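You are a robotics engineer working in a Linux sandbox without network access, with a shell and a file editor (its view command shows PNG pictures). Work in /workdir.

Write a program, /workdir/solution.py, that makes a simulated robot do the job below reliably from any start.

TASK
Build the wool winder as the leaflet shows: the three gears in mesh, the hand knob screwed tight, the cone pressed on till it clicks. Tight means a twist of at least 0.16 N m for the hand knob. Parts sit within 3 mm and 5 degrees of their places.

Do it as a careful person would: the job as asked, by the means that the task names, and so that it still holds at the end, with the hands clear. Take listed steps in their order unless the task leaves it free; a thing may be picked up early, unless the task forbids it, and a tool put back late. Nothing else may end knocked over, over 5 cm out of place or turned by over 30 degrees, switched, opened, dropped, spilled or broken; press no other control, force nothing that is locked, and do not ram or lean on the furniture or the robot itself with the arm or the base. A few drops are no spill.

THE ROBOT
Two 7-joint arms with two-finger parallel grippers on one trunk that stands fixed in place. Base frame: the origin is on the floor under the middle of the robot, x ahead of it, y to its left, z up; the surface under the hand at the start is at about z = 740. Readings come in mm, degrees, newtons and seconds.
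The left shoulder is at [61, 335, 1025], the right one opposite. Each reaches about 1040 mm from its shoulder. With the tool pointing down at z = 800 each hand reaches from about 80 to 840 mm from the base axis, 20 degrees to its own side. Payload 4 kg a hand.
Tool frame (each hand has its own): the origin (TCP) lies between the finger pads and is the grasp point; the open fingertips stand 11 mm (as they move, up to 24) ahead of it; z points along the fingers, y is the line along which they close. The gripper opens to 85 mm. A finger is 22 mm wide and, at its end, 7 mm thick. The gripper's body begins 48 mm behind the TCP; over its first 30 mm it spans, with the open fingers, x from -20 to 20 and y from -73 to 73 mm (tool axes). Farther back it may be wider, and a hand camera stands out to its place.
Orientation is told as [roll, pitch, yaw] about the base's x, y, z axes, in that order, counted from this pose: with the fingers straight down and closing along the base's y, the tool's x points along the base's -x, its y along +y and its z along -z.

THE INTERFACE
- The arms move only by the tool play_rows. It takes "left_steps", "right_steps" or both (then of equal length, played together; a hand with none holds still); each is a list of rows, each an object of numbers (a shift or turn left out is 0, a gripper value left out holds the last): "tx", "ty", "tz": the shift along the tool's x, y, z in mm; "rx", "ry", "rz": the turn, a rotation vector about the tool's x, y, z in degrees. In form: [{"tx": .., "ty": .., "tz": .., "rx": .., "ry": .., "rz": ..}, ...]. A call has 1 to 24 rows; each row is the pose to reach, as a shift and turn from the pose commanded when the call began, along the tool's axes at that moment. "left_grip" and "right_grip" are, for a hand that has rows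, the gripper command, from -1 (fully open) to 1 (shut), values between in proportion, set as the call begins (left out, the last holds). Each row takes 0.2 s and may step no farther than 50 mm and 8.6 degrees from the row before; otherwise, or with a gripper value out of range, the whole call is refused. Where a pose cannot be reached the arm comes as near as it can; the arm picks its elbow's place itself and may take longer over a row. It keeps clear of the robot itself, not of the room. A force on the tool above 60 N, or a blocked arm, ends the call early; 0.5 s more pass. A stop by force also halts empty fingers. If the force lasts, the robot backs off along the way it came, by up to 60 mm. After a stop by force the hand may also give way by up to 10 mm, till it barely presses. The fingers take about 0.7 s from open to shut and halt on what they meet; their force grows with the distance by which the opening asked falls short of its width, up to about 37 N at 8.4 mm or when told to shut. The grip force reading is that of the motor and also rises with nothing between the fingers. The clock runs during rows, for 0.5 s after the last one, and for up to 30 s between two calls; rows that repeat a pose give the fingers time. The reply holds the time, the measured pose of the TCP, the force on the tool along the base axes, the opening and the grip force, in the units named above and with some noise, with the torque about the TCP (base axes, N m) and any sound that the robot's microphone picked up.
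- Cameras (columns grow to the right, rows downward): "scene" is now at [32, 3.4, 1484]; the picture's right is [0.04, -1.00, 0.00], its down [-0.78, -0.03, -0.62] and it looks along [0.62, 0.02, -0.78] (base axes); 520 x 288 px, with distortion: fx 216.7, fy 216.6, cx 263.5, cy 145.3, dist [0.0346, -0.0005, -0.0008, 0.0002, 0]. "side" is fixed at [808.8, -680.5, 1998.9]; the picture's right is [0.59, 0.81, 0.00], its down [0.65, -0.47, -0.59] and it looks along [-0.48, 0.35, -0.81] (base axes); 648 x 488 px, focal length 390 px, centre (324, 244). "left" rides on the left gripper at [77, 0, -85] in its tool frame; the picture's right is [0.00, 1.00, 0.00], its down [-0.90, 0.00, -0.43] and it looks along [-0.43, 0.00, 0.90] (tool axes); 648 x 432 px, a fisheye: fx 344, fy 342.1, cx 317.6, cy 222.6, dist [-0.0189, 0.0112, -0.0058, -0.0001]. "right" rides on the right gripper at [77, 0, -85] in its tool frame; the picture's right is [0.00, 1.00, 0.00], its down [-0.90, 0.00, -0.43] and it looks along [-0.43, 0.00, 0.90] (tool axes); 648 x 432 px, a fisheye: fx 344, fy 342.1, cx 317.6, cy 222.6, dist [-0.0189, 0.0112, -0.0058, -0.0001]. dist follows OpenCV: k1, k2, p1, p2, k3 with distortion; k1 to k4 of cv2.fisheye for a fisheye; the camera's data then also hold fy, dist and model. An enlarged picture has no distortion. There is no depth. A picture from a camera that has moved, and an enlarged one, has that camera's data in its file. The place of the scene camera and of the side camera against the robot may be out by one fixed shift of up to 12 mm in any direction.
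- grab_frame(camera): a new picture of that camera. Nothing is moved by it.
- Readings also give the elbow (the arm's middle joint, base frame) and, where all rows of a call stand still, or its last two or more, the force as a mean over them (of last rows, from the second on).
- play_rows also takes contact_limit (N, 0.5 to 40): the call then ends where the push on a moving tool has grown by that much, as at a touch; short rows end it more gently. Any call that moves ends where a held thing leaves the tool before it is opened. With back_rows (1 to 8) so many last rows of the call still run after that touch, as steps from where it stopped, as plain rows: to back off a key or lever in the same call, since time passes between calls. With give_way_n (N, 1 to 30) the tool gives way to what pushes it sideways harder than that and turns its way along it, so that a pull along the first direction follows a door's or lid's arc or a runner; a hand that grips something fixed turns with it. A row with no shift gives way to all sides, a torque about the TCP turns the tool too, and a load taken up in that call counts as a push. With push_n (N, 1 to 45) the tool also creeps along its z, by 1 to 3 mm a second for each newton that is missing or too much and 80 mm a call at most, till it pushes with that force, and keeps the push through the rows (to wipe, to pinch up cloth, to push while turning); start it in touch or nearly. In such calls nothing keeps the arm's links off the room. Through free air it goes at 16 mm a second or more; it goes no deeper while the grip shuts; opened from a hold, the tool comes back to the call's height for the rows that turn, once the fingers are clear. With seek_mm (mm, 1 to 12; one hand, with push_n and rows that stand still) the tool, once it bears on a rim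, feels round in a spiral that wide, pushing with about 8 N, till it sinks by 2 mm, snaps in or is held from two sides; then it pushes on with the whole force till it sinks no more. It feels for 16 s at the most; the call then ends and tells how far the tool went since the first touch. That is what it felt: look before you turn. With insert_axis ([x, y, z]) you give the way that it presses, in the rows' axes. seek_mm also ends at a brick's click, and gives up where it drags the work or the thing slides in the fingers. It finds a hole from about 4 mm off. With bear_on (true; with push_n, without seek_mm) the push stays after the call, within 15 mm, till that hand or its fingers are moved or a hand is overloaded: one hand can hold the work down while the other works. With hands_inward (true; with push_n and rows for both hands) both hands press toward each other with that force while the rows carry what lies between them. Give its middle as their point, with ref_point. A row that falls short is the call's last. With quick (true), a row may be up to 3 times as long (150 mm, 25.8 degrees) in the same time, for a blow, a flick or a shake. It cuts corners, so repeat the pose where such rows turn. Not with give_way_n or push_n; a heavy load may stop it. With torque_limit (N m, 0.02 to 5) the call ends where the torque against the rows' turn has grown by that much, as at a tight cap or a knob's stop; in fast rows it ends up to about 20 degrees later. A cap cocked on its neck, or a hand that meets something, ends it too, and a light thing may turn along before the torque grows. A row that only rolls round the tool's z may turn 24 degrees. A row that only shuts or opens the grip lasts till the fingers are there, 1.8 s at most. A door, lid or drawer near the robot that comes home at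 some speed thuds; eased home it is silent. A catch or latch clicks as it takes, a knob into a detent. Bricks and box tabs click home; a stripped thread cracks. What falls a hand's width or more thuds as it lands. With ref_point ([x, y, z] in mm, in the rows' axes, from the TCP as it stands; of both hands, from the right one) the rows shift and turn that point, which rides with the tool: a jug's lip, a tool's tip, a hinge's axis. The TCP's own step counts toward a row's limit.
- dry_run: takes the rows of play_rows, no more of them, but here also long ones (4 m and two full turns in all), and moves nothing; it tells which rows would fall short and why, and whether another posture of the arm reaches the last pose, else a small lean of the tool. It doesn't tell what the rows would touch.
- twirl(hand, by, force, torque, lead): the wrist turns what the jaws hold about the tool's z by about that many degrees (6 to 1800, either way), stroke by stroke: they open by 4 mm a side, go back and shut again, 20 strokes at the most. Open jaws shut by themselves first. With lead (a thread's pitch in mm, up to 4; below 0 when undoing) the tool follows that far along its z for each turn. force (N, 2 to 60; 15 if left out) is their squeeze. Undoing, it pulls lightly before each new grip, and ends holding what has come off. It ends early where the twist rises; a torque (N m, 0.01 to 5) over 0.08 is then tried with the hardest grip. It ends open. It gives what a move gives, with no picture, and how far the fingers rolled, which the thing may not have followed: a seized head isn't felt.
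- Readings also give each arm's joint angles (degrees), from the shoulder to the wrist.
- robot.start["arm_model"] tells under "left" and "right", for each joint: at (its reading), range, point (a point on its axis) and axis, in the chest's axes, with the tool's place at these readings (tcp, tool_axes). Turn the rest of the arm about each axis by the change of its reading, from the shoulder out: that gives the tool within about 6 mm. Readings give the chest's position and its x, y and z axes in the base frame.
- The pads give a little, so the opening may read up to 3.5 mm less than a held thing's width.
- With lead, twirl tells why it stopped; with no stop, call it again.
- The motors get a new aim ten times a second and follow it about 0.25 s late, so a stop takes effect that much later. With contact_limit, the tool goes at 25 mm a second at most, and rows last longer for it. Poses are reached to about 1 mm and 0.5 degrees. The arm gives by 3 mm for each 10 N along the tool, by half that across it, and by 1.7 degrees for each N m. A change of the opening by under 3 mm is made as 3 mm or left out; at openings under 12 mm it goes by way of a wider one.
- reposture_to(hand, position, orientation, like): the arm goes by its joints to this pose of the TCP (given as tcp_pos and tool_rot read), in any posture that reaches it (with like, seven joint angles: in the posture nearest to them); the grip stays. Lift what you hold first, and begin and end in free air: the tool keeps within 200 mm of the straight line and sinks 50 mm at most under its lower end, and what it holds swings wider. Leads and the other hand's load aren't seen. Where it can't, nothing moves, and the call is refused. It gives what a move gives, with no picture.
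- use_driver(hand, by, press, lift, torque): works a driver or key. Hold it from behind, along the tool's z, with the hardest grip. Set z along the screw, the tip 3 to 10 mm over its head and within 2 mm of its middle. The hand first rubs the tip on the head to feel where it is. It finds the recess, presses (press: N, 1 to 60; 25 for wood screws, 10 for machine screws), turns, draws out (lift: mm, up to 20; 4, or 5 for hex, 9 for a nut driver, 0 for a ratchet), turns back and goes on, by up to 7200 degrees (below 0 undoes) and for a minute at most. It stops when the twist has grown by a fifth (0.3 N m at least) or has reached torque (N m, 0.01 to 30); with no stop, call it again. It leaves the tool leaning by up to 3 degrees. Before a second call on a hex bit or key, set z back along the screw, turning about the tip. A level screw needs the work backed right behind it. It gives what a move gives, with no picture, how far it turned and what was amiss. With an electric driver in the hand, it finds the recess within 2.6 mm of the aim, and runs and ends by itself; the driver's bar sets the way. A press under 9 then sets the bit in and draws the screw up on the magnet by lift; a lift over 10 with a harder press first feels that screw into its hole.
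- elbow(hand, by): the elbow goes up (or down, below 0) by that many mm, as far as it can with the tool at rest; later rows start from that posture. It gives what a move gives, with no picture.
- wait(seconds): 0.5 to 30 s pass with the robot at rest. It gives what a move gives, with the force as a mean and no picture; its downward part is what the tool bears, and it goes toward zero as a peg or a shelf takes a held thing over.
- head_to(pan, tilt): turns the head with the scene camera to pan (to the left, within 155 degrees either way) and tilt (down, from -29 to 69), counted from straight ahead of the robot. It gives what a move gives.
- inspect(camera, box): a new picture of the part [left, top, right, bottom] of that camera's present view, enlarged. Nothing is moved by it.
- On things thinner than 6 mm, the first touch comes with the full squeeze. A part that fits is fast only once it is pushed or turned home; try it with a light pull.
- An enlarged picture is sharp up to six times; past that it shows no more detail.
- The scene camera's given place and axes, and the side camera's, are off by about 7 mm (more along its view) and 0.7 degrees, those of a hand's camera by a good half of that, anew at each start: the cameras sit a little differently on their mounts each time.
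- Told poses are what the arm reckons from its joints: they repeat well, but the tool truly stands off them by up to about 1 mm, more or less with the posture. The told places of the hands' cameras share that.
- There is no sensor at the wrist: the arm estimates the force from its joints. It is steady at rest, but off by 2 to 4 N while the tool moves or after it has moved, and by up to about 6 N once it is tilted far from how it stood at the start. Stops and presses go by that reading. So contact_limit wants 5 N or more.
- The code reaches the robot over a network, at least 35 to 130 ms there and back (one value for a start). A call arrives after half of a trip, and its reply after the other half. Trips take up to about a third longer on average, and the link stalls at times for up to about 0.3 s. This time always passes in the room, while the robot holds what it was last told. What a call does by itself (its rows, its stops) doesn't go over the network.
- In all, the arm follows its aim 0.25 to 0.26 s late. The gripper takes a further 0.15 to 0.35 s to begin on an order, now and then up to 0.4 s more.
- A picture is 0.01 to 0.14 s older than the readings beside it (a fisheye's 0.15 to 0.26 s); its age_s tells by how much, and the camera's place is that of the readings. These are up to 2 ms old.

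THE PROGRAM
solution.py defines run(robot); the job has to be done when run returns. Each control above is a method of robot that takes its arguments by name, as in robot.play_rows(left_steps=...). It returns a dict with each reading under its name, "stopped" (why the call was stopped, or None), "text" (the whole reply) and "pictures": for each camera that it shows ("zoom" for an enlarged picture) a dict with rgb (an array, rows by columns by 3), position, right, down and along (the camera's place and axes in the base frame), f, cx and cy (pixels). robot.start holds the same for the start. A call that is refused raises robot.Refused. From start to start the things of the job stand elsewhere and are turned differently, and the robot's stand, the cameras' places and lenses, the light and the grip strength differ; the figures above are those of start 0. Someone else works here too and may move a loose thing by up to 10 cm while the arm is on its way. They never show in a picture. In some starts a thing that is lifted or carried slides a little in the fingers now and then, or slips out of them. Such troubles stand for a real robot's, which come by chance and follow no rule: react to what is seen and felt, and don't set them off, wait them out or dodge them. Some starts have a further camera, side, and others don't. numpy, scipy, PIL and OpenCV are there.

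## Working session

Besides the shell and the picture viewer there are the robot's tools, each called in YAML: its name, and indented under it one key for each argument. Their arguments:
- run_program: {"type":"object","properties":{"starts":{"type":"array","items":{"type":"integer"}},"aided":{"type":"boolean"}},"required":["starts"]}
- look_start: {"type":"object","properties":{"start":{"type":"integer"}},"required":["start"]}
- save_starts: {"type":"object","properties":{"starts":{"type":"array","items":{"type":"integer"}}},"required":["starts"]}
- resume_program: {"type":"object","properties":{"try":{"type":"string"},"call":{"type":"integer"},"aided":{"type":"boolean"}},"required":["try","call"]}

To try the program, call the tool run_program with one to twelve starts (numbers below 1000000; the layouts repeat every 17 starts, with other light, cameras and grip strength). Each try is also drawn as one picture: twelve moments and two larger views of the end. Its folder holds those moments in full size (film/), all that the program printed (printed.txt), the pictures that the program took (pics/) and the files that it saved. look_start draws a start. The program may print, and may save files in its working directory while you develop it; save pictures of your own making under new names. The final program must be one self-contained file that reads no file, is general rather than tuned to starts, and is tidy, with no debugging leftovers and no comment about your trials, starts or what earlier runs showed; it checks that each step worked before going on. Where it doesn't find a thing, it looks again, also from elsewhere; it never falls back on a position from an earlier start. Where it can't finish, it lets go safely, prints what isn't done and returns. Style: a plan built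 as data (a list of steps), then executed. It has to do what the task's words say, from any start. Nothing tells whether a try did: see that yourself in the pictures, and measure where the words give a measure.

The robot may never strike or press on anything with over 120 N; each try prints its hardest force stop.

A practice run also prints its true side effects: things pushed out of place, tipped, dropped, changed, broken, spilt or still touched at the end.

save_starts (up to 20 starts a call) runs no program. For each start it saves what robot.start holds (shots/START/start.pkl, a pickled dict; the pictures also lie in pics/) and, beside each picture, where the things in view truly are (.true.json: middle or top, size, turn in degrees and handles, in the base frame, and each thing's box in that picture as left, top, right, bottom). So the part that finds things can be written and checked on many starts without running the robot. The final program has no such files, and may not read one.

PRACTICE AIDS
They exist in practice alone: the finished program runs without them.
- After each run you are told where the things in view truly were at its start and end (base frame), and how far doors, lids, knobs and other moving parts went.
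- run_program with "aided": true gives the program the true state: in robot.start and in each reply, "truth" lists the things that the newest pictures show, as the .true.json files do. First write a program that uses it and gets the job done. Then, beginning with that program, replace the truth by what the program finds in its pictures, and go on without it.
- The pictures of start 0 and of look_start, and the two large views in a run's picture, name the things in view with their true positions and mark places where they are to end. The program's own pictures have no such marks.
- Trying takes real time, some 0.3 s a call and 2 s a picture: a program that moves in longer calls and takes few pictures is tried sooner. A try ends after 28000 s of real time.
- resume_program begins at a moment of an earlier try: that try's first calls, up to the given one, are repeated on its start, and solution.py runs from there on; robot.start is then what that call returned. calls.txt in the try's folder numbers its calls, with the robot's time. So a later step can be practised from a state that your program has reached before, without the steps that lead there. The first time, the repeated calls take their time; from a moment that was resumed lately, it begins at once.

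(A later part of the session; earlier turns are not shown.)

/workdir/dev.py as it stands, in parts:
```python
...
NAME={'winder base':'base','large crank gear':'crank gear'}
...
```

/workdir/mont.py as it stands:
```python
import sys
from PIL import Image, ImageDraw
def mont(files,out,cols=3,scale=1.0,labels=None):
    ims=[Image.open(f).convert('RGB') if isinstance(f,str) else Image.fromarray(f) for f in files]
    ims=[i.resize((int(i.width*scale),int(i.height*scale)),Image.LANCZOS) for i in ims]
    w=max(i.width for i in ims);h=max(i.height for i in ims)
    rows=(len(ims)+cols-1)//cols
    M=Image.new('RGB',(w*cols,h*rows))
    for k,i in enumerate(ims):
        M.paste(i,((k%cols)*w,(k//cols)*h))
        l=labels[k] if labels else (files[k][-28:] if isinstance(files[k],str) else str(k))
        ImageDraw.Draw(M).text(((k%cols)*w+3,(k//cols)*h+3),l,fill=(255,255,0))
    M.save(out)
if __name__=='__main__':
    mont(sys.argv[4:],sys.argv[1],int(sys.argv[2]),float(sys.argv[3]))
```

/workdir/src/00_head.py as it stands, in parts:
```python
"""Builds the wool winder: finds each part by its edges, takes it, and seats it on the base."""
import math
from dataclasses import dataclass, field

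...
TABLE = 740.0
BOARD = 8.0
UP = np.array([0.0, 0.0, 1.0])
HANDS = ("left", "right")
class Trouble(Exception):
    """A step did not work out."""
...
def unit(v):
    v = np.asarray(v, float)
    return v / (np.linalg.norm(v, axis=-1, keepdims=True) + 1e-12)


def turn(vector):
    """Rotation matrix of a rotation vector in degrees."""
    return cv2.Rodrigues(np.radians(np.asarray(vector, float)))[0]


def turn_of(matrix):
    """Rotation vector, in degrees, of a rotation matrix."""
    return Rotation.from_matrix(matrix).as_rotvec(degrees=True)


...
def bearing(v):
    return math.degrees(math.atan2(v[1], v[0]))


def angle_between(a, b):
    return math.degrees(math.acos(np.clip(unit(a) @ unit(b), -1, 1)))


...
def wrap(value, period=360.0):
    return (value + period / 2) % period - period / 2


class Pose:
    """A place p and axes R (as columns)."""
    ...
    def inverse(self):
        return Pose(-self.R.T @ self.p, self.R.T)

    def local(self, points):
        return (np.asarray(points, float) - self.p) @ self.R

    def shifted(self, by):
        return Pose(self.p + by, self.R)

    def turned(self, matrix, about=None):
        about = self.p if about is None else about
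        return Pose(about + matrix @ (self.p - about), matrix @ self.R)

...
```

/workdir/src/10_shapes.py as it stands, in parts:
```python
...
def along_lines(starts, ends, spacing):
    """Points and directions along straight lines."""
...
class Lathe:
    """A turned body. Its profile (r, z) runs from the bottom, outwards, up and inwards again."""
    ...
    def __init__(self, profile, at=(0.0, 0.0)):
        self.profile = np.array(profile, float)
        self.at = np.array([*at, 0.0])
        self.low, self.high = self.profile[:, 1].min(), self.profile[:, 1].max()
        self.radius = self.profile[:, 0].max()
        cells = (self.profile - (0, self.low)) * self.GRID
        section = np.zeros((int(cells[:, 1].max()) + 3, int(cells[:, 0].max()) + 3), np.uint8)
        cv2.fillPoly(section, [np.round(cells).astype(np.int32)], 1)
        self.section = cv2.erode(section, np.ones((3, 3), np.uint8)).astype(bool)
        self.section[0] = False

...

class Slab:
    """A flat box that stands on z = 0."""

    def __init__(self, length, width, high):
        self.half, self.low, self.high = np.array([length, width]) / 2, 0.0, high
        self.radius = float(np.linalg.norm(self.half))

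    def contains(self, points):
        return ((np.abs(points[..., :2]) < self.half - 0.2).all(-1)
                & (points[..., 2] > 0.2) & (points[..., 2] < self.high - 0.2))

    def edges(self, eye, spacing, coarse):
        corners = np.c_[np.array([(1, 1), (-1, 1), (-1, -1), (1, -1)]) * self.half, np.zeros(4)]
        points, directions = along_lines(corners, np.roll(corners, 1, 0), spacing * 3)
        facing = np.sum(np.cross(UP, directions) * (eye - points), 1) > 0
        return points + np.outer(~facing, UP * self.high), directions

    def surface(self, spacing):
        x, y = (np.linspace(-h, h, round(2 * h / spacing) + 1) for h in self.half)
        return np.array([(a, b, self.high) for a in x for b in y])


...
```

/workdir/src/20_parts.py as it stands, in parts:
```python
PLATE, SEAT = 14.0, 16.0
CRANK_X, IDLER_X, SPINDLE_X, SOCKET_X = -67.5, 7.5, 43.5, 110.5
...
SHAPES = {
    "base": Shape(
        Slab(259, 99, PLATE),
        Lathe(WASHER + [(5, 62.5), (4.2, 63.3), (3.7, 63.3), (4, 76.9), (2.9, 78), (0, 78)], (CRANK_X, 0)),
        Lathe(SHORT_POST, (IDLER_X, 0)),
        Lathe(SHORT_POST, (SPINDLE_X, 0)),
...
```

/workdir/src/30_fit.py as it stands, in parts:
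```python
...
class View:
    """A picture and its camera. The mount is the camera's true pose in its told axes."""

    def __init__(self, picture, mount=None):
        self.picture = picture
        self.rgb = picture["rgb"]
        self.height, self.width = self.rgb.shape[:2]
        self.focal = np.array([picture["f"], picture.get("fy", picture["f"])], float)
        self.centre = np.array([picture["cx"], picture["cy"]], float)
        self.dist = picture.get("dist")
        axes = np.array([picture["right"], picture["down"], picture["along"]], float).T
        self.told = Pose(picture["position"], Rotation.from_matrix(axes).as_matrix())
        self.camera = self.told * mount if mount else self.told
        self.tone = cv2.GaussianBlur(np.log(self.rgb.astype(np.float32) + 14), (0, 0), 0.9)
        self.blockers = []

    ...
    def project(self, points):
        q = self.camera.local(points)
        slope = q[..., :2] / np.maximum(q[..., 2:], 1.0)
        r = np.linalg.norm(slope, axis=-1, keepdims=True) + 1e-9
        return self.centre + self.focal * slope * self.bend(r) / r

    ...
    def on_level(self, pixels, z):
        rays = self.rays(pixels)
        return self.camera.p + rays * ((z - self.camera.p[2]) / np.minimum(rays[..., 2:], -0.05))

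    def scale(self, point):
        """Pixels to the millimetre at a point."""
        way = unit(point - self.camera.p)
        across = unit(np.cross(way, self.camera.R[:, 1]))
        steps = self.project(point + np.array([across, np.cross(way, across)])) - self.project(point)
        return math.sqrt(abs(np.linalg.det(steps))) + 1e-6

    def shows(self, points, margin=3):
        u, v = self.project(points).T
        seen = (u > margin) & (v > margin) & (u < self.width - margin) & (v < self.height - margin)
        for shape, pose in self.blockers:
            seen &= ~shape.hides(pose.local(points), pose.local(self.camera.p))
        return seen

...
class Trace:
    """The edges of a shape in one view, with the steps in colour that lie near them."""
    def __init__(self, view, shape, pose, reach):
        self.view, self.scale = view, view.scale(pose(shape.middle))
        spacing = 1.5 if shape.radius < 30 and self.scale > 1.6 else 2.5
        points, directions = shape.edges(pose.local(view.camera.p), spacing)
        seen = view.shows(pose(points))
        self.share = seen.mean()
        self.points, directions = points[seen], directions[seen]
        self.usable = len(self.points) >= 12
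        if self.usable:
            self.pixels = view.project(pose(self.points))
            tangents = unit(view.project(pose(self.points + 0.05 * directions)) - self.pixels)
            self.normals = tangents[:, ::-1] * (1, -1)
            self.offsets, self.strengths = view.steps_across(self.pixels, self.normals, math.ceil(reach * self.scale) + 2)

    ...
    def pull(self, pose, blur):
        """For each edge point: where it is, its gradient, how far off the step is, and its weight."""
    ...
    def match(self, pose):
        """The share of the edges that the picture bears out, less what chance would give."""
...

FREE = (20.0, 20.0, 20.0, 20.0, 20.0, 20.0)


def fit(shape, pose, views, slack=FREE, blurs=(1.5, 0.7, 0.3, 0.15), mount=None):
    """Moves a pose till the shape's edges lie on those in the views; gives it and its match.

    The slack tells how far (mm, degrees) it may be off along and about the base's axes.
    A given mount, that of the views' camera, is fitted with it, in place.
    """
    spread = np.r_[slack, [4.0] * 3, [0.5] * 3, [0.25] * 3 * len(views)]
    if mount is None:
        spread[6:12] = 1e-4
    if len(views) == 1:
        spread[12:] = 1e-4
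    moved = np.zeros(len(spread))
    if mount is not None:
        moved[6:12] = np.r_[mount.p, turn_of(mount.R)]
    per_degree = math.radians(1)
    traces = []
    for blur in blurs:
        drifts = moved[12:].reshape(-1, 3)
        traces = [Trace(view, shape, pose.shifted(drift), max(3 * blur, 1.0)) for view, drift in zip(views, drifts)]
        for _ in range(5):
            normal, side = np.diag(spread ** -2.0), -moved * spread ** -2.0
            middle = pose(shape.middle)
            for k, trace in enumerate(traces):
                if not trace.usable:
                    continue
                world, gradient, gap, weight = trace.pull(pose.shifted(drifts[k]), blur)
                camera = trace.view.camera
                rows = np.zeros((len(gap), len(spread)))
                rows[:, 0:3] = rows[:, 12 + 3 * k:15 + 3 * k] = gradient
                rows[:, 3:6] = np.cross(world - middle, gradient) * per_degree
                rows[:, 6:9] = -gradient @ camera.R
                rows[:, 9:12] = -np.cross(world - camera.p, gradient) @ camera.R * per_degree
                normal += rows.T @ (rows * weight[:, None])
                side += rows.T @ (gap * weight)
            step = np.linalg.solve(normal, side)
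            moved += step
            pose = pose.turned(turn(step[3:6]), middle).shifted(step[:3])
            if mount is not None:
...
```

```bash
cd /workdir; python3 - <<'EOF'
s=open('src/10_shapes.py').read()
a=s.index('class Slab:')
s=s[:a]+'''class Box:
    """A box between two corners; its edges are those of its outline on the table."""

    def __init__(self, least, most):
        self.least, self.most = np.minimum(least, most).astype(float), np.maximum(least, most).astype(float)

    def contains(self, points):
        return ((points > self.least + 0.2) & (points < self.most - 0.2)).all(-1)

    def edges(self, eye, spacing, coarse):
        corners = np.where([(1, 1, 0), (0, 1, 0), (0, 0, 0), (1, 0, 0)], self.most, self.least)
        points, directions = along_lines(corners, np.roll(corners, 1, 0), spacing * 3)
        facing = np.sum(np.cross(UP, directions) * (eye - points), 1) > 0
        return points + np.outer(~facing, UP * (self.most - self.least)), directions

    def surface(self, spacing):
        ticks = [np.linspace(a, b, math.ceil((b - a) / spacing) + 1) for a, b in zip(self.least, self.most)]
        points = np.stack(np.meshgrid(*ticks), -1).reshape(-1, 3)
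        return points[~self.contains(points)]


class Shape:
    """Solids that make up one thing; z runs up along its axis from its foot."""

    def __init__(self, *solids, spacing=3.0):
        self.solids = solids
        self.teeth = next((s.count for s in solids if isinstance(s, Teeth)), 0)
        self.cloud = np.vstack([s.surface(spacing) for s in solids])
        self.height = self.cloud[:, 2].max()
        self.radius = np.hypot(*self.cloud[:, :2].T).max()
        self.middle = UP * (self.height + self.cloud[:, 2].min()) / 2
        self.size = np.linalg.norm(self.cloud - self.middle, axis=1).max()

    def contains(self, points):
        return np.logical_or.reduce([s.contains(points) for s in self.solids])

    def hides(self, points, eye):
        """Which points, given in the shape's axes, it hides from the eye."""
        way = unit(eye - points)
        nearest = np.sum((self.middle - points) * way, 1)
        chord = self.size ** 2 - np.sum((points + nearest[:, None] * way - self.middle) ** 2, 1)
        hidden = (chord > 0) & (nearest + np.sqrt(np.abs(chord)) > 0)
        steps = np.maximum(nearest - np.sqrt(np.abs(chord)), 0)[hidden, None]
        steps = steps + np.r_[0.6, 1.5, np.arange(3.0, min(2 * self.size, 120), 3.0)]
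        hidden[hidden] = self.contains(points[hidden, None] + steps[..., None] * way[hidden, None]).any(1)
        return hidden

    def edges(self, eye, spacing, coarse=False):
        """Points and directions of the edges that the eye sees, all in the shape's axes."""
        found = [s.edges(eye, spacing, coarse) for s in self.solids]
        points, directions = np.vstack([p for p, _ in found]), np.vstack([d for _, d in found])
        seen = ~self.hides(points, eye) & (np.abs(np.sum(unit(eye - points) * directions, 1)) < 0.93)
        return points[seen], directions[seen]

'''
s=s.replace('''        self.low, self.high = self.profile[:, 1].min(), self.profile[:, 1].max()
        self.radius = self.profile[:, 0].max()
''','''        self.low = self.profile[:, 1].min()
''')
open('src/10_shapes.py','w').write(s)
s=open('src/20_parts.py').read()
s=s.replace('Slab(259, 99, PLATE)','Box((-129.5, -49.5, 0), (129.5, 49.5, PLATE - 0.6))')
s=s.rstrip()[:-1]+'''    "gear board": Shape(Box((-95, -110, 0), (95, 110, BOARD))),
    "parts board": Shape(
        Box((-95, -110, 0), (95, 110, BOARD)),
        Lathe([(0, BOARD), (8.5, BOARD), (8.5, 15), (4, 15), (4, 22), (2.8, 23), (0, 23)], (55, 0)),
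        Lathe([(0, BOARD), (12.6, BOARD), (12.6, 24), (11.8, 25), (5.5, 25)], (60, 70))),
    "leaflet": Shape(Box((-210, -97, 0), (210, 97, 265))),
}


@dataclass(frozen=True)
class Part:
    """Where a part belongs on the base, and how the fingers take it. Heights count from its foot."""
    post: float
    seat: float
    entry: float
    width: float
    tips: tuple
    sides: tuple = ()


PARTS = {
    "crank gear": Part(post=CRANK_X, seat=SEAT, entry=78, width=24, tips=(19, 26)),
    "idler gear": Part(post=IDLER_X, seat=SEAT, entry=38, width=20, tips=(14, 17)),
    "spindle gear": Part(post=SPINDLE_X, seat=SEAT, entry=38, width=14, tips=(36, 46), sides=(44, 50)),
    "thrust ring": Part(post=CRANK_X, seat=SEAT + 42, entry=78, width=26, tips=(0.3, 1.6)),
    "hand knob": Part(post=CRANK_X, seat=SEAT + 47, entry=78, width=28, tips=(6, 9.5)),
    "platter": Part(post=SPINDLE_X, seat=SEAT + 29, entry=SEAT + 61, width=32, tips=(8, 12)),
    "winding cone": Part(post=SPINDLE_X, seat=SEAT + 49, entry=SEAT + 61, width=30, tips=(57,), sides=(45, 58, 32)),
    "yarn guide": Part(post=SOCKET_X, seat=15, entry=30, width=21.6, tips=(59,), sides=(70.5, 44)),
}
'''
open('src/20_parts.py','w').write(s)

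s=open('src/30_fit.py').read()
a=s.index('FREE = ')
s=s[:a]+'''FREE = (20.0, 20.0, 20.0, 20.0, 20.0, 20.0)


def fit(shape, pose, views, slack=FREE, blurs=(1.5, 0.7, 0.3, 0.15), mount=None):
    """Moves a pose till the shape's edges lie on those in the views; gives it and its match.

    The slack tells how far (mm, degrees) it may be off along and about the axes. Each view may
    be off a little by itself, most along its line of sight. A given mount, that of the views'
    camera, is fitted as well, in place.
    """
    spread = np.r_[slack, [4.0] * 3, [0.5] * 3] if mount else np.r_[slack, [1e-4] * 6]
    firmness = np.diag(np.r_[spread ** -2.0, np.zeros(3 * len(views))])
    for k, view in enumerate(views):
        sight = pose(shape.middle) - view.camera.p
        depth = 0.04 * sight / min(shape.size, 60)
        firmness[12 + 3 * k:15 + 3 * k, 12 + 3 * k:15 + 3 * k] = np.linalg.inv(0.04 * np.eye(3) + np.outer(depth, depth))
    moved = np.zeros(len(firmness))
    drifts = moved[12:].reshape(-1, 3)
    if mount:
        moved[6:12] = np.r_[mount.p, turn_of(mount.R)]
    traces = []
    for blur in blurs:
        traces = [Trace(view, shape, pose.shifted(drift), max(3 * blur, 1.0)) for view, drift in zip(views, drifts)]
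        for _ in range(5):
            normal, side = firmness.copy(), -firmness @ moved
            middle = pose(shape.middle)
            for k, trace in enumerate(traces):
                if not trace.usable:
                    continue
                world, gradient, gap, weight = trace.pull(pose.shifted(drifts[k]), blur)
                camera = trace.view.camera
                rows = np.zeros((len(gap), len(moved)))
                rows[:, 0:3] = rows[:, 12 + 3 * k:15 + 3 * k] = gradient
                rows[:, 3:6] = np.radians(np.cross(world - middle, gradient))
                rows[:, 6:9] = -gradient @ camera.R
                rows[:, 9:12] = -np.radians(np.cross(world - camera.p, gradient) @ camera.R)
                normal += rows.T @ (rows * weight[:, None])
                side += rows.T @ (gap * weight)
            step = np.linalg.solve(normal, side)
            moved += step
            pose = pose.turned(turn(step[3:6]), middle).shifted(step[:3])
            if mount:
                mount.p, mount.R = moved[6:9].copy(), turn(moved[9:12])
                for view in views:
                    view.camera = view.told * mount
    matches = [trace.match(pose.shifted(drift)) for trace, drift in zip(traces, drifts)]
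    return pose, float(np.average(matches, weights=[len(trace.points) + 1e-6 for trace in traces]))


def fit_teeth(shape, pose, views, slack=FREE, blurs=(0.7, 0.3, 0.15)):
    """As fit, for a gear whose turn about its axis may be off by any part of a tooth."""
    if not shape.teeth:
        return fit(shape, pose, views, slack, blurs)
    starts = [pose * Pose(R=turn(UP * 90 * k / shape.teeth)) for k in (0, 1, -1, 2)]
    return max((fit(shape, start, views, slack, blurs) for start in starts), key=lambda found: found[1])

'''
s=s.replace("        self.share = seen.mean()\n","")
s=s.replace("    def __init__(self, picture, mount=None):","    def __init__(self, picture, mount=None, frame=None):")
s=s.replace("        self.camera = self.told * mount if mount else self.told\n","        if frame:\n            self.told = frame.inverse() * self.told\n        self.camera = self.told * mount if mount else self.told\n")
open('src/30_fit.py','w').write(s)
EOF
cat > src/45_arm.py <<'EOF'

# ---------------------------------------------------------------- the hands

DOWNWARD = np.diag([-1.0, 1.0, -1.0])
OPEN = 85.0


def attitude(yaw, pitch=0.0, roll=0.0):
    """The tool's axes: pitch turns it about its closing line, which roll lifts from the level."""
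    return turn(UP * yaw) @ turn((roll, 0, 0)) @ turn((0, pitch, 0)) @ DOWNWARD


def angles_of(axes):
    yaw, roll, pitch = Rotation.from_matrix(axes @ DOWNWARD).as_euler("ZXY", degrees=True)
    return np.array([yaw, pitch, roll])


def fingertip(gap):
    """How far the fingertips stand ahead of the TCP at an opening."""
    return math.sqrt(57.15 ** 2 - (gap / 2 - 3.7) ** 2) - 31.2


@lru_cache(maxsize=None)
def fingers(gap):
    inner, tip = gap / 2, fingertip(gap)
    halves = [((-11, inner, tip - 38), (11, inner + 7, tip)),
              ((-8, inner + 7, tip - 45), (8, inner + 14.5, tip - 6)),
              ((-15, inner + 1, tip - 62), (15, inner + 34, tip - 41))]
    return Shape(*(Box(np.multiply(a, (1, side, 1)), np.multiply(b, (1, side, 1)))
                   for a, b in halves for side in (1, -1)), spacing=4.0)


HAND_BODY = Shape(
    Box((-20, -74, -100), (20, 74, -48)),
    Box((-56, -20, -121), (-35, 20, -82)),
    Box((35, -8, -127), (70, 8, -100)),
    Box((63, -16, -116), (100, 16, -82)),
    Box((35, -48, -170), (81, 48, -137)),
    Lathe([(0, -360), (50, -360), (50, -260), (39, -240), (39, -100), (0, -100)]),
    spacing=14.0)


class Hand:
    """One arm with its gripper and camera."""

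    SWIVEL = 20.0

    def __init__(self, link, side):
        self.link, self.side = link, side
        self.outward = 1.0 if side == "left" else -1.0
        model = link.robot.start["arm_model"][side]
        joints = np.array(model["point"], float)
        self.shoulder = joints[1] + link.reading["chest position"]
        self.upper, self.fore, self.wrist = (np.linalg.norm(a - b) for a, b in (
            (joints[3], joints[1]), (joints[5], joints[3]), (model["tcp"], joints[5])))
        self.wide = link.robot.start["pictures"][side]
        self.lens = self.pose.inverse() * View(self.wide).told
        self.mount = Pose()
        self.aim = self.pose
        self.holds, self.grasp = None, None

    @property
    def pose(self):
        reading = self.link.reading
        axes = Rotation.from_euler("xyz", reading[self.side + "_tool_rot"], degrees=True).as_matrix()
        return Pose(reading[self.side + "_tcp_pos"], axes @ DOWNWARD)

    @property
    def gap(self):
        return self.link.reading[self.side + "_finger_gap"]

    def posture(self, tool):
        """Wrist, elbow, stretch of the arm, and the wrist's roll, bend and twist, at a pose of the tool."""
        wrist = tool.p - self.wrist * tool.axis
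        stretch = np.linalg.norm(wrist - self.shoulder)
        line = (wrist - self.shoulder) / stretch
        along = min((self.upper ** 2 - self.fore ** 2 + stretch ** 2) / (2 * stretch), self.upper - 1)
        out = turn(line * -self.outward * self.SWIVEL) @ unit(UP - line * line[2])
        elbow = self.shoulder + line * along + out * math.sqrt(max(self.upper ** 2 - along ** 2, 1))
        forearm = unit(wrist - elbow)
        hinge = np.cross(forearm, tool.axis)
        roll = angle_between(hinge, np.cross(out, line))
        return wrist, elbow, stretch, roll, angle_between(forearm, tool.axis), wrap(270 - bearing(hinge @ tool.R))

    def strain(self, tool, spare=1.0):
        """How near the arm is to its limits at a pose: under 1 it gets there with room to spare."""
        wrist, _, stretch, roll, bend, twist = self.posture(tool)
        sector = abs(bearing(wrist - self.shoulder))
        margins = ((self.upper + self.fore - 6 - stretch) / 14, (stretch - 260) / 40, (116 - bend) / 7, (bend - 8) / 14,
                   (170 - roll) / 20, (172 - abs(twist)) / 22, (120 - sector) / 20)
        return spare / max(min(margins), 1e-6)

    def play(self, poses, grip=None, **options):
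        """Runs through the poses, a row each; tells why it stopped, if it did."""
        stopped = None
        if grip is not None:
            options[self.side + "_grip"] = float(np.clip(1 - 2 * grip / OPEN, -1, 1))
        for first in range(0, len(poses), 20):
            rows = [self.aim.inverse() * pose for pose in poses[first:first + 20]]
            options[self.side + "_steps"] = [
                dict(zip(("tx", "ty", "tz", "rx", "ry", "rz"), map(float, np.r_[row.p, turn_of(row.R)]))) for row in rows]
            stopped = self.link.call("play_rows", **options)["stopped"]
            self.aim = self.aim * rows[-1]
            if stopped or "push_n" in options or "give_way_n" in options or self.off(self.aim) > 8:
                self.aim = self.pose
                break
        return stopped

    def off(self, goal):
        """How far the tool is from a pose, a degree counting as two millimetres."""
        error = goal.inverse() * self.pose
        return max(np.linalg.norm(error.p), 2 * np.linalg.norm(turn_of(error.R)))

    def line(self, goal, pace=40.0, rest=2, **options):
        """Goes straight to a pose, by at most `pace` mm a row, and rests there for some rows."""
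        return self.play(straight(self.aim, goal, pace) + [goal] * rest, **options)

    def set_gap(self, gap):
        self.play([self.aim] * 2, grip=gap)

    def settle(self):
        """Keeps the reckoned aim near the place where the tool came to rest."""
        share = 0.25 if self.off(self.aim) < 1.6 else 1.0
        error = self.aim.inverse() * self.pose
        self.aim = self.aim * Pose(error.p * share, turn(turn_of(error.R) * share))

    def camera_at(self, tool):
        """The wide camera as it would stand at a pose of the tool."""
        view = copy.copy(self.blank)
        view.camera = tool * self.lens * self.mount
        return view

    @cached_property
    def blank(self):
        return View(self.wide)

    def look(self, point=None, half=None, frame=None):
        """A picture, enlarged to show `half` mm round a point if one is given; None if that is out of view."""
        if point is None:
            picture = self.link.robot.grab_frame(camera=self.side)["pictures"][self.side]
        else:
            wide = self.camera_at(self.pose)
            if not wide.shows(point[None], margin=12)[0]:
                return None
            reach = float(np.clip(half * wide.scale(point), 45, wide.height / 2 - 1))
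            u, v = np.clip(wide.project(point), reach, (wide.width - reach, wide.height - reach))
            box = [round(u - reach), round(v - reach), round(u + reach), round(v + reach)]
            picture = self.link.robot.inspect(camera=self.side, box=box)["pictures"]["zoom"]
        view = View(picture, self.mount, frame)
        view.blockers = self.blockers(frame.inverse() * self.pose if frame else self.pose)
        return view

    def blockers(self, tool):
        held = [(SHAPES[self.holds], tool * self.grasp)] if self.holds else []
        return [(fingers(round(self.gap)), tool)] + held


def straight(start, goal, pace):
    """The poses of the rows from one pose to another."""
    change = turn_of(goal.R @ start.R.T)
    count = max(1, math.ceil(np.linalg.norm(goal.p - start.p) / pace), math.ceil(np.linalg.norm(change) / 7.5))
    return [Pose(start.p + (goal.p - start.p) * k / count, turn(change * k / count) @ start.R) for k in range(1, count + 1)]


class Link:
    """The robot with its latest readings."""

    def __init__(self, robot):
        self.robot, self.reading = robot, dict(robot.start)

    def call(self, control, **arguments):
        try:
            self.reading = getattr(self.robot, control)(**arguments)
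        except self.robot.Refused as refusal:
            raise Trouble(f"{control} was refused: {refusal}") from refusal
        return self.reading


# ---------------------------------------------------------------- the room above the table

class Relief:
    """The height of what stands on the table, cell by cell."""

    CELL, ORIGIN, CELLS = 2.0, np.array([0.0, -800.0]), (640, 800)

    def __init__(self, clouds):
        self.heights = np.full(self.CELLS, TABLE, np.float32)
        for cloud in clouds:
            np.maximum.at(self.heights, self.cells(cloud), cloud[:, 2].astype(np.float32))
        self.widened = {}

    def cells(self, points):
        cells = np.round((points[..., :2] - self.ORIGIN) / self.CELL).astype(int)
        return np.clip(cells[..., 0], 0, self.CELLS[0] - 1), np.clip(cells[..., 1], 0, self.CELLS[1] - 1)

    def under(self, points, margin):
        """The greatest height within a margin round each point."""
        if margin not in self.widened:
            size = 2 * round(margin / self.CELL) + 1
            self.widened[margin] = cv2.dilate(self.heights, cv2.getStructuringElement(cv2.MORPH_ELLIPSE, (size, size)))
        return self.widened[margin][self.cells(points)]

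    def room(self, points, margin):
        return float((points[:, 2] - self.under(points, margin)).min())

    def room_for_arm(self, hand, tool):
        wrist, elbow = hand.posture(tool)[:2]
        forearm = self.room(np.linspace(wrist, elbow, 10), 56) - 56
        return min(self.room(tool(HAND_BODY.cloud), 10) - 4, forearm)

    def room_for_hand(self, hand, tool, gap):
        return min(self.room(tool(fingers(round(gap)).cloud), 2), self.room_for_arm(hand, tool))

    def room_on_the_way(self, hand, tool):
        carried = [cloud for cloud in (pose(shape.cloud[::3]) for shape, pose in hand.blockers(tool))]
        return min(self.room(np.vstack(carried), 14), self.room_for_arm(hand, tool) - 10) - 18


def route(hand, relief, goal):
    """The rows' poses from the hand's aim to a goal, over all that stands between, or None."""
    start = hand.aim
    first, last = angles_of(start.R), angles_of(goal.R)
    ways = sorted((wrap(last[0] - first[0]) + extra for extra in (0, 360, -360)), key=abs)
    inward = [hand.shoulder + (pose.p - hand.shoulder) * (0.8, 0.8, 1) for pose in (start, goal)]
    for places in ((), (start.p, goal.p), inward):
        for way in ways:
            yaws = (first[0], first[0] + way)
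            keys = [np.r_[start.p, first], *(np.r_[p, yaw, 0, 0] for p, yaw in zip(places, yaws)), np.r_[goal.p, yaws[1], last[1:]]]
            track = [keys[0]]
            for a, b in zip(keys, keys[1:]):
                count = max(1, math.ceil(np.linalg.norm((b - a)[:3]) / 25), math.ceil(np.linalg.norm((b - a)[3:]) / 7))
                track.extend(np.linspace(a, b, count + 1)[1:])
            poses = [Pose(key[:3], attitude(*key[3:])) for key in track]
            needed = np.array([pose.p[2] - min(relief.room_on_the_way(hand, pose), 0) for pose in poses])
            arch = np.minimum(np.maximum.accumulate(needed), np.maximum.accumulate(needed[::-1])[::-1])
            arch = np.maximum.reduce([arch, np.r_[arch[0], arch[:-1]], np.r_[arch[1:], arch[-1]]])
            poses = [pose.shifted(UP * (z - pose.p[2])) for pose, z in zip(poses, arch)]
            twists = np.array([hand.posture(pose)[5] for pose in poses])
            allowed = max(1.0, 1.2 * hand.strain(start, 0.3))
            if max(hand.strain(pose, 0.3) for pose in poses) < allowed and np.abs(np.diff(twists)).max() < 90:
                stops = [start] + poses + [goal]
                return [row for a, b in zip(stops, stops[1:]) for row in straight(a, b, 35)]
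    return None

EOF
sed -i 's/^import math$/import copy\nimport math/; s/^from dataclasses import dataclass, field/from dataclasses import dataclass\nfrom functools import cached_property, lru_cache/' src/00_head.py
cat > t.py <<'EOF'
from dev import *
st=pickle.load(open('shots/0/start.pkl','rb'))
class Rb: start=st
L=Link(Rb); 
for side in HANDS:
    h=Hand(L,side); print(h.shoulder,h.upper,h.fore,h.wrist,h.lens.p,h.posture(h.pose),h.strain(h.pose))
print(h.posture(Pose([501,-155.6,889],attitude(-90,45))))
print(len(HAND_BODY.cloud),len(fingers(30).cloud),{k:len(s.cloud) for k,s in SHAPES.items()})
t=time.time(); R=Relief([]); r=route(h,R,Pose([600,0,850],attitude(-200,30))); print(len(r),time.time()-t)
EOF
python3 t.py
```

```text
[  61.   335.3 1024.9] 420.81722873475604 314.3439676532699 309.50008077543373 [ 76.3   -0.23 -85.1 ] (array([ 446.9,  108.3, 1375. ]), array([ 226.15,  329.03, 1411.9 ]), np.float64(568.3466165633126), 15.741748008845457, 83.25797775409582, 135.1021236135192) 0.5962402759867421
[  55.9 -333.6 1024.9] 420.81334341962116 314.3250705877595 309.50016155084637 [ 76.3  -0.2 -83.3] (array([ 450.3, -304.4, 1378.7]), array([ 158.51, -411.47, 1425.51]), np.float64(530.6397594540056), 14.938290803458518, 81.43472338881791, -159.84973450389776) 1.8106600227836604
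(array([ 501.  , -374.45, 1107.85]), array([ 306.02, -453.01, 1341.54]), np.float64(454.6024104222664), 36.95921435162269, 45.37658877961589, -119.36330366324376)
966 1348 {'base': 8430, 'crank gear': 3692, 'idler gear': 956, 'spindle gear': 941, 'thrust ring': 337, 'hand knob': 405, 'platter': 1989, 'winding cone': 1361, 'yarn guide': 763, 'gear board': 10302, 'parts board': 10811, 'leaflet': 54692}
31 0.09346222877502441
```

```bash
cd /workdir; cat > src/35_search.py <<'EOF'

# ---------------------------------------------------------------- searching a picture

def stances(name):
    """The ways in which a thing may rest on the table, as axes."""
    shape = SHAPES[name]
    if name not in PARTS:
        return [turn(UP * yaw) for yaw in np.arange(0, 180 if name == "gear board" else 360, 4.0)]
    spins = [turn(UP * 120 * k / shape.teeth) for k in range(3)] if shape.teeth else [np.eye(3)]
    leans = [(0, 1), (180, 1), *PARTS[name].leans]
    return [turn(UP * 360 * k / count) @ turn((0, lean, 0)) @ spin
            for lean, count in leans for k in range(count) for spin in spins[:3 if lean < 45 else 1]]


def resting(shape, axes, point, floor):
    """The pose with these axes whose middle is over a point and whose lowest point is on a floor."""
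    pose = Pose(point - axes @ shape.middle, axes)
    return pose.shifted(UP * (floor - pose(shape.cloud[::5])[:, 2].min()))


class Search:
    """Matches the outlines of things against one view."""

    BINS = 8

    def __init__(self, view):
        self.view = view
        middle = view.on_level([view.width / 2, view.height / 2], TABLE)
        self.shrink = min(1.0, 1.3 / view.scale(middle))
        tone = cv2.resize(np.log(view.rgb.astype(np.float32) + 14), None, fx=self.shrink, fy=self.shrink,
                          interpolation=cv2.INTER_AREA)
        self.tone = cv2.GaussianBlur(tone, (0, 0), 0.7)
        gx, gy = (cv2.Sobel(self.tone, cv2.CV_32F, *d) / 4 for d in ((1, 0), (0, 1)))
        xx, yy, xy = (gx * gx).sum(2), (gy * gy).sum(2), (gx * gy).sum(2)
        floor = (0.04 + 3 * np.percentile(np.sqrt(xx + yy), 30)) ** 2
        self.edges = []
        for a in np.arange(self.BINS) * np.pi / self.BINS:
            across = (xx - yy) * np.float32(math.cos(2 * a)) + xy * np.float32(2 * math.sin(2 * a))
            edge = np.maximum(across / (xx + yy + 1e-9), 0) ** 2 * (xx + yy) / (xx + yy + floor)
            self.edges.append(cv2.GaussianBlur(edge, (0, 0), 0.8) - 0.6 * cv2.GaussianBlur(edge, (0, 0), 4))
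        rows, columns = np.indices(self.tone.shape[:2])
        self.ground = view.on_level(self.to_view(np.stack([columns, rows], -1)), TABLE + 15)
        self.on_table = ((self.ground[..., :2] > WORK_AREA[0]) & (self.ground[..., :2] < WORK_AREA[1])).all(-1)

    def to_view(self, cells):
        return (np.asarray(cells) + 0.5) / self.shrink - 0.5

    def to_cells(self, pixels):
        return (pixels + 0.5) * self.shrink - 0.5

    def place(self, shape, axes, cell):
        """The pose of a thing that rests with these axes and has its middle at a cell."""
        height = resting(shape, axes, np.zeros(3), TABLE + BOARD / 2)(shape.middle)[2]
        return Pose(self.view.on_level(self.to_view(cell), height) - axes @ shape.middle, axes)

    def slide(self, shape, pose, reach, keep=90):
        """The best score of a pose's outline when slid over the picture, and the slide, in cells."""
        points, directions = shape.edges(pose.local(self.view.camera.p), 2.5 if shape.size < 40 else 4.0, coarse=True)
        chosen = np.unique(np.linspace(0, len(points) - 1, keep).astype(int))
        pixels = self.view.project(pose(points[chosen]))
        tangents = self.view.project(pose(points[chosen] + 0.05 * directions[chosen])) - pixels
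        bins = np.round(np.arctan2(tangents[:, 0], -tangents[:, 1]) / np.pi * self.BINS).astype(int) % self.BINS
        total = np.zeros((2 * reach + 1, 2 * reach + 1), np.float32)
        height, width = self.tone.shape[:2]
        for (u, v), k in zip(np.round(self.to_cells(pixels)).astype(int) - reach, bins):
            top, left = max(v, 0), max(u, 0)
            bottom, right = min(v + 2 * reach + 1, height), min(u + 2 * reach + 1, width)
            if top < bottom and left < right:
                total[top - v:bottom - v, left - u:right - u] += self.edges[k][top:bottom, left:right]
        row, column = np.unravel_index(total.argmax(), total.shape)
        return total[row, column] / len(chosen), np.array([column, row]) - reach

    def around(self, name, cell, reach, keep=3):
        """The likeliest poses of a thing whose middle lies within some millimetres of a cell."""
        shape = OUTLINES.get(name, SHAPES[name])
        cells = math.ceil(reach * self.shrink * self.view.scale(self.view.on_level(self.to_view(cell), TABLE)))
        found = []
        for axes in stances(name):
            score, slide = self.slide(shape, self.place(shape, axes, cell), cells)
            found.append((score, axes, cell + slide))
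        again = []
        for _, axes, middle in sorted(found, key=lambda f: -f[0])[:2 * keep]:
            score, slide = self.slide(shape, self.place(shape, axes, middle), 3, keep=200)
            again.append((score, self.place(shape, axes, middle + slide)))
        return sorted(again, key=lambda f: -f[0])[:keep]

EOF
python3 - <<'EOF'
s=open('/workdir/src/20_parts.py').read()
s=s.replace("    sides: tuple = ()\n","    sides: tuple = ()\n    leans: tuple = ()\n")
s=s.replace("tips=(19, 26))","tips=(19, 26))").replace("tips=(14, 17))","tips=(14, 17), leans=((18, 8),))").replace("sides=(44, 50))","sides=(44, 50), leans=((95, 36),))")
s=s.replace("tips=(8, 12))","tips=(8, 12), leans=((11, 8),))").replace("sides=(45, 58, 32))","sides=(45, 58, 32), leans=((93, 48),))").replace("sides=(70.5, 44))","sides=(70.5, 44), leans=((90, 60),))")
s+='''OUTLINES = {"crank gear": Shape(*SHAPES["crank gear"].solids[:2])}
WORK_AREA = ((280.0, -650.0), (950.0, 650.0))
'''
open('/workdir/src/20_parts.py','w').write(s)
EOF
cat >> dev.py <<'EOF'
NAME['winder parts board']='parts board'; NAME['wool winder leaflet']='leaflet'
def truth(s):
    T={}
    for f in glob.glob(f'/workdir/shots/{s}/pics/*.true.json'):
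        for t in json.load(open(f))['things']: T[NAME.get(t['name'],t['name'])]=t
    return T
EOF
cat > t.py <<'EOF'
from dev import *
out=[]
t0=time.time()
for s in range(17):
    st=pickle.load(open(f'shots/{s}/start.pkl','rb')); T=truth(s)
    for side in HANDS:
        v=View(st['pictures'][side]); S=Search(v)
        tool=Pose(st[side+'_tcp_pos'],DOWNWARD); v.blockers=[(fingers(85),tool),(HAND_BODY,tool)]
        for n,t in T.items():
            if n=='leaflet': continue
            c=np.array(t['centre'])
            if abs(c[1]-tool.p[1])>(260 if n in PARTS else 300) or not v.shows(c[None],20)[0]: continue
            f=S.around(n,np.round(S.to_cells(v.project(c))).astype(int),12)
            sc,p=f[0]; out.append((s,side,n,sc,p.p,p.R,t['tilt'],p.tilt,v.scale(c)))
pickle.dump(out,open('local.pkl','wb')); print(time.time()-t0)
for n in SHAPES:
    print(n,' '.join('%d:%.2f%s'%(o[0],o[3],'' if abs(o[6]-o[7])<15 else '!%d/%d'%(o[7],o[6])) for o in out if o[2]==n))
EOF
python3 t.py
```

```text
2.2058160305023193
base 
crank gear 
idler gear 
spindle gear 
thrust ring 
hand knob 
platter 
winding cone 
yarn guide 
gear board 
parts board 
leaflet 
```

```bash
cd /workdir; sed -i 's/,(HAND_BODY,tool)\]/]/' t.py; python3 t.py
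```

```text
18.226871013641357
base 0:0.33 0:0.32 1:0.20 1:0.26 2:0.30 3:0.26 4:0.22 5:0.23 5:0.30 6:0.23 6:0.25 7:0.28 7:0.31 8:0.22 8:0.27 9:0.30 9:0.20 10:0.14 11:0.27 12:0.27 13:0.24 13:0.27 14:0.21 14:0.26 15:0.22 16:0.21
crank gear 0:0.23 2:0.24 3:0.17 5:0.26 7:0.22 8:0.27 10:0.24 12:0.28 13:0.21 14:0.24 16:0.24
idler gear 0:0.33 1:0.30 2:0.31 3:0.33!179/0 4:0.21!18/0 5:0.33!18/0 6:0.31 7:0.38 8:0.29 10:0.19!18/0 12:0.29 13:0.28 14:0.31 16:0.27
spindle gear 0:0.25 1:0.13!94/0 2:0.20 3:0.17!94/0 4:0.24 5:0.21!94/0 6:0.21 7:0.21 8:0.20 9:0.19!94/0 10:0.24!94/0 11:0.18!94/0 12:0.21 13:0.22 14:0.28 15:0.19 16:0.20!94/0
thrust ring 0:0.37!179/0 1:0.37 2:0.44!179/0 3:0.42!179/0 4:0.42!179/0 5:0.42!179/0 6:0.38!179/0 7:0.38!179/0 8:0.38!179/0 9:0.45!179/0 10:0.42!179/0 11:0.40 12:0.46!179/0 13:0.33!179/0 14:0.36!179/0 15:0.47!179/0 16:0.37
hand knob 0:0.58 1:0.61 2:0.60 3:0.58 4:0.49 5:0.59 6:0.55 7:0.60 8:0.61 9:0.54 10:0.49 11:0.56 12:0.44 13:0.52 14:0.58 15:0.56 16:0.53
platter 0:0.45!179/0 1:0.43 2:0.43 3:0.32!179/0 4:0.39 5:0.43 6:0.41 7:0.42!179/0 8:0.43 9:0.46!179/0 10:0.36!179/0 11:0.45!179/0 12:0.34 13:0.43 14:0.36 15:0.43 16:0.35!179/0
winding cone 0:0.38 1:0.42 2:0.41 3:0.42 4:0.37 5:0.41 6:0.35 7:0.37 8:0.42 9:0.34 9:0.32 10:0.28 11:0.34 12:0.38 13:0.42 14:0.34 15:0.42 16:0.40
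yarn guide 0:0.30 1:0.37 2:0.31 3:0.29 4:0.33 5:0.30 6:0.31 7:0.20 8:0.31 9:0.30 10:0.33 11:0.34 12:0.25 13:0.32 14:0.26 15:0.29 16:0.33
gear board 0:0.34 1:0.24 2:0.30 3:0.34 4:0.25 5:0.24 6:0.27 7:0.38 8:0.27 9:0.23 10:0.21 11:0.24 12:0.31 13:0.31 14:0.24 15:0.23 16:0.28
parts board 0:0.30 1:0.35 2:0.30 3:0.27 4:0.23 5:0.35 6:0.26 7:0.29 8:0.23 9:0.38 10:0.33 11:0.32 12:0.18 13:0.25 14:0.28 15:0.20 16:0.29
leaflet 
```

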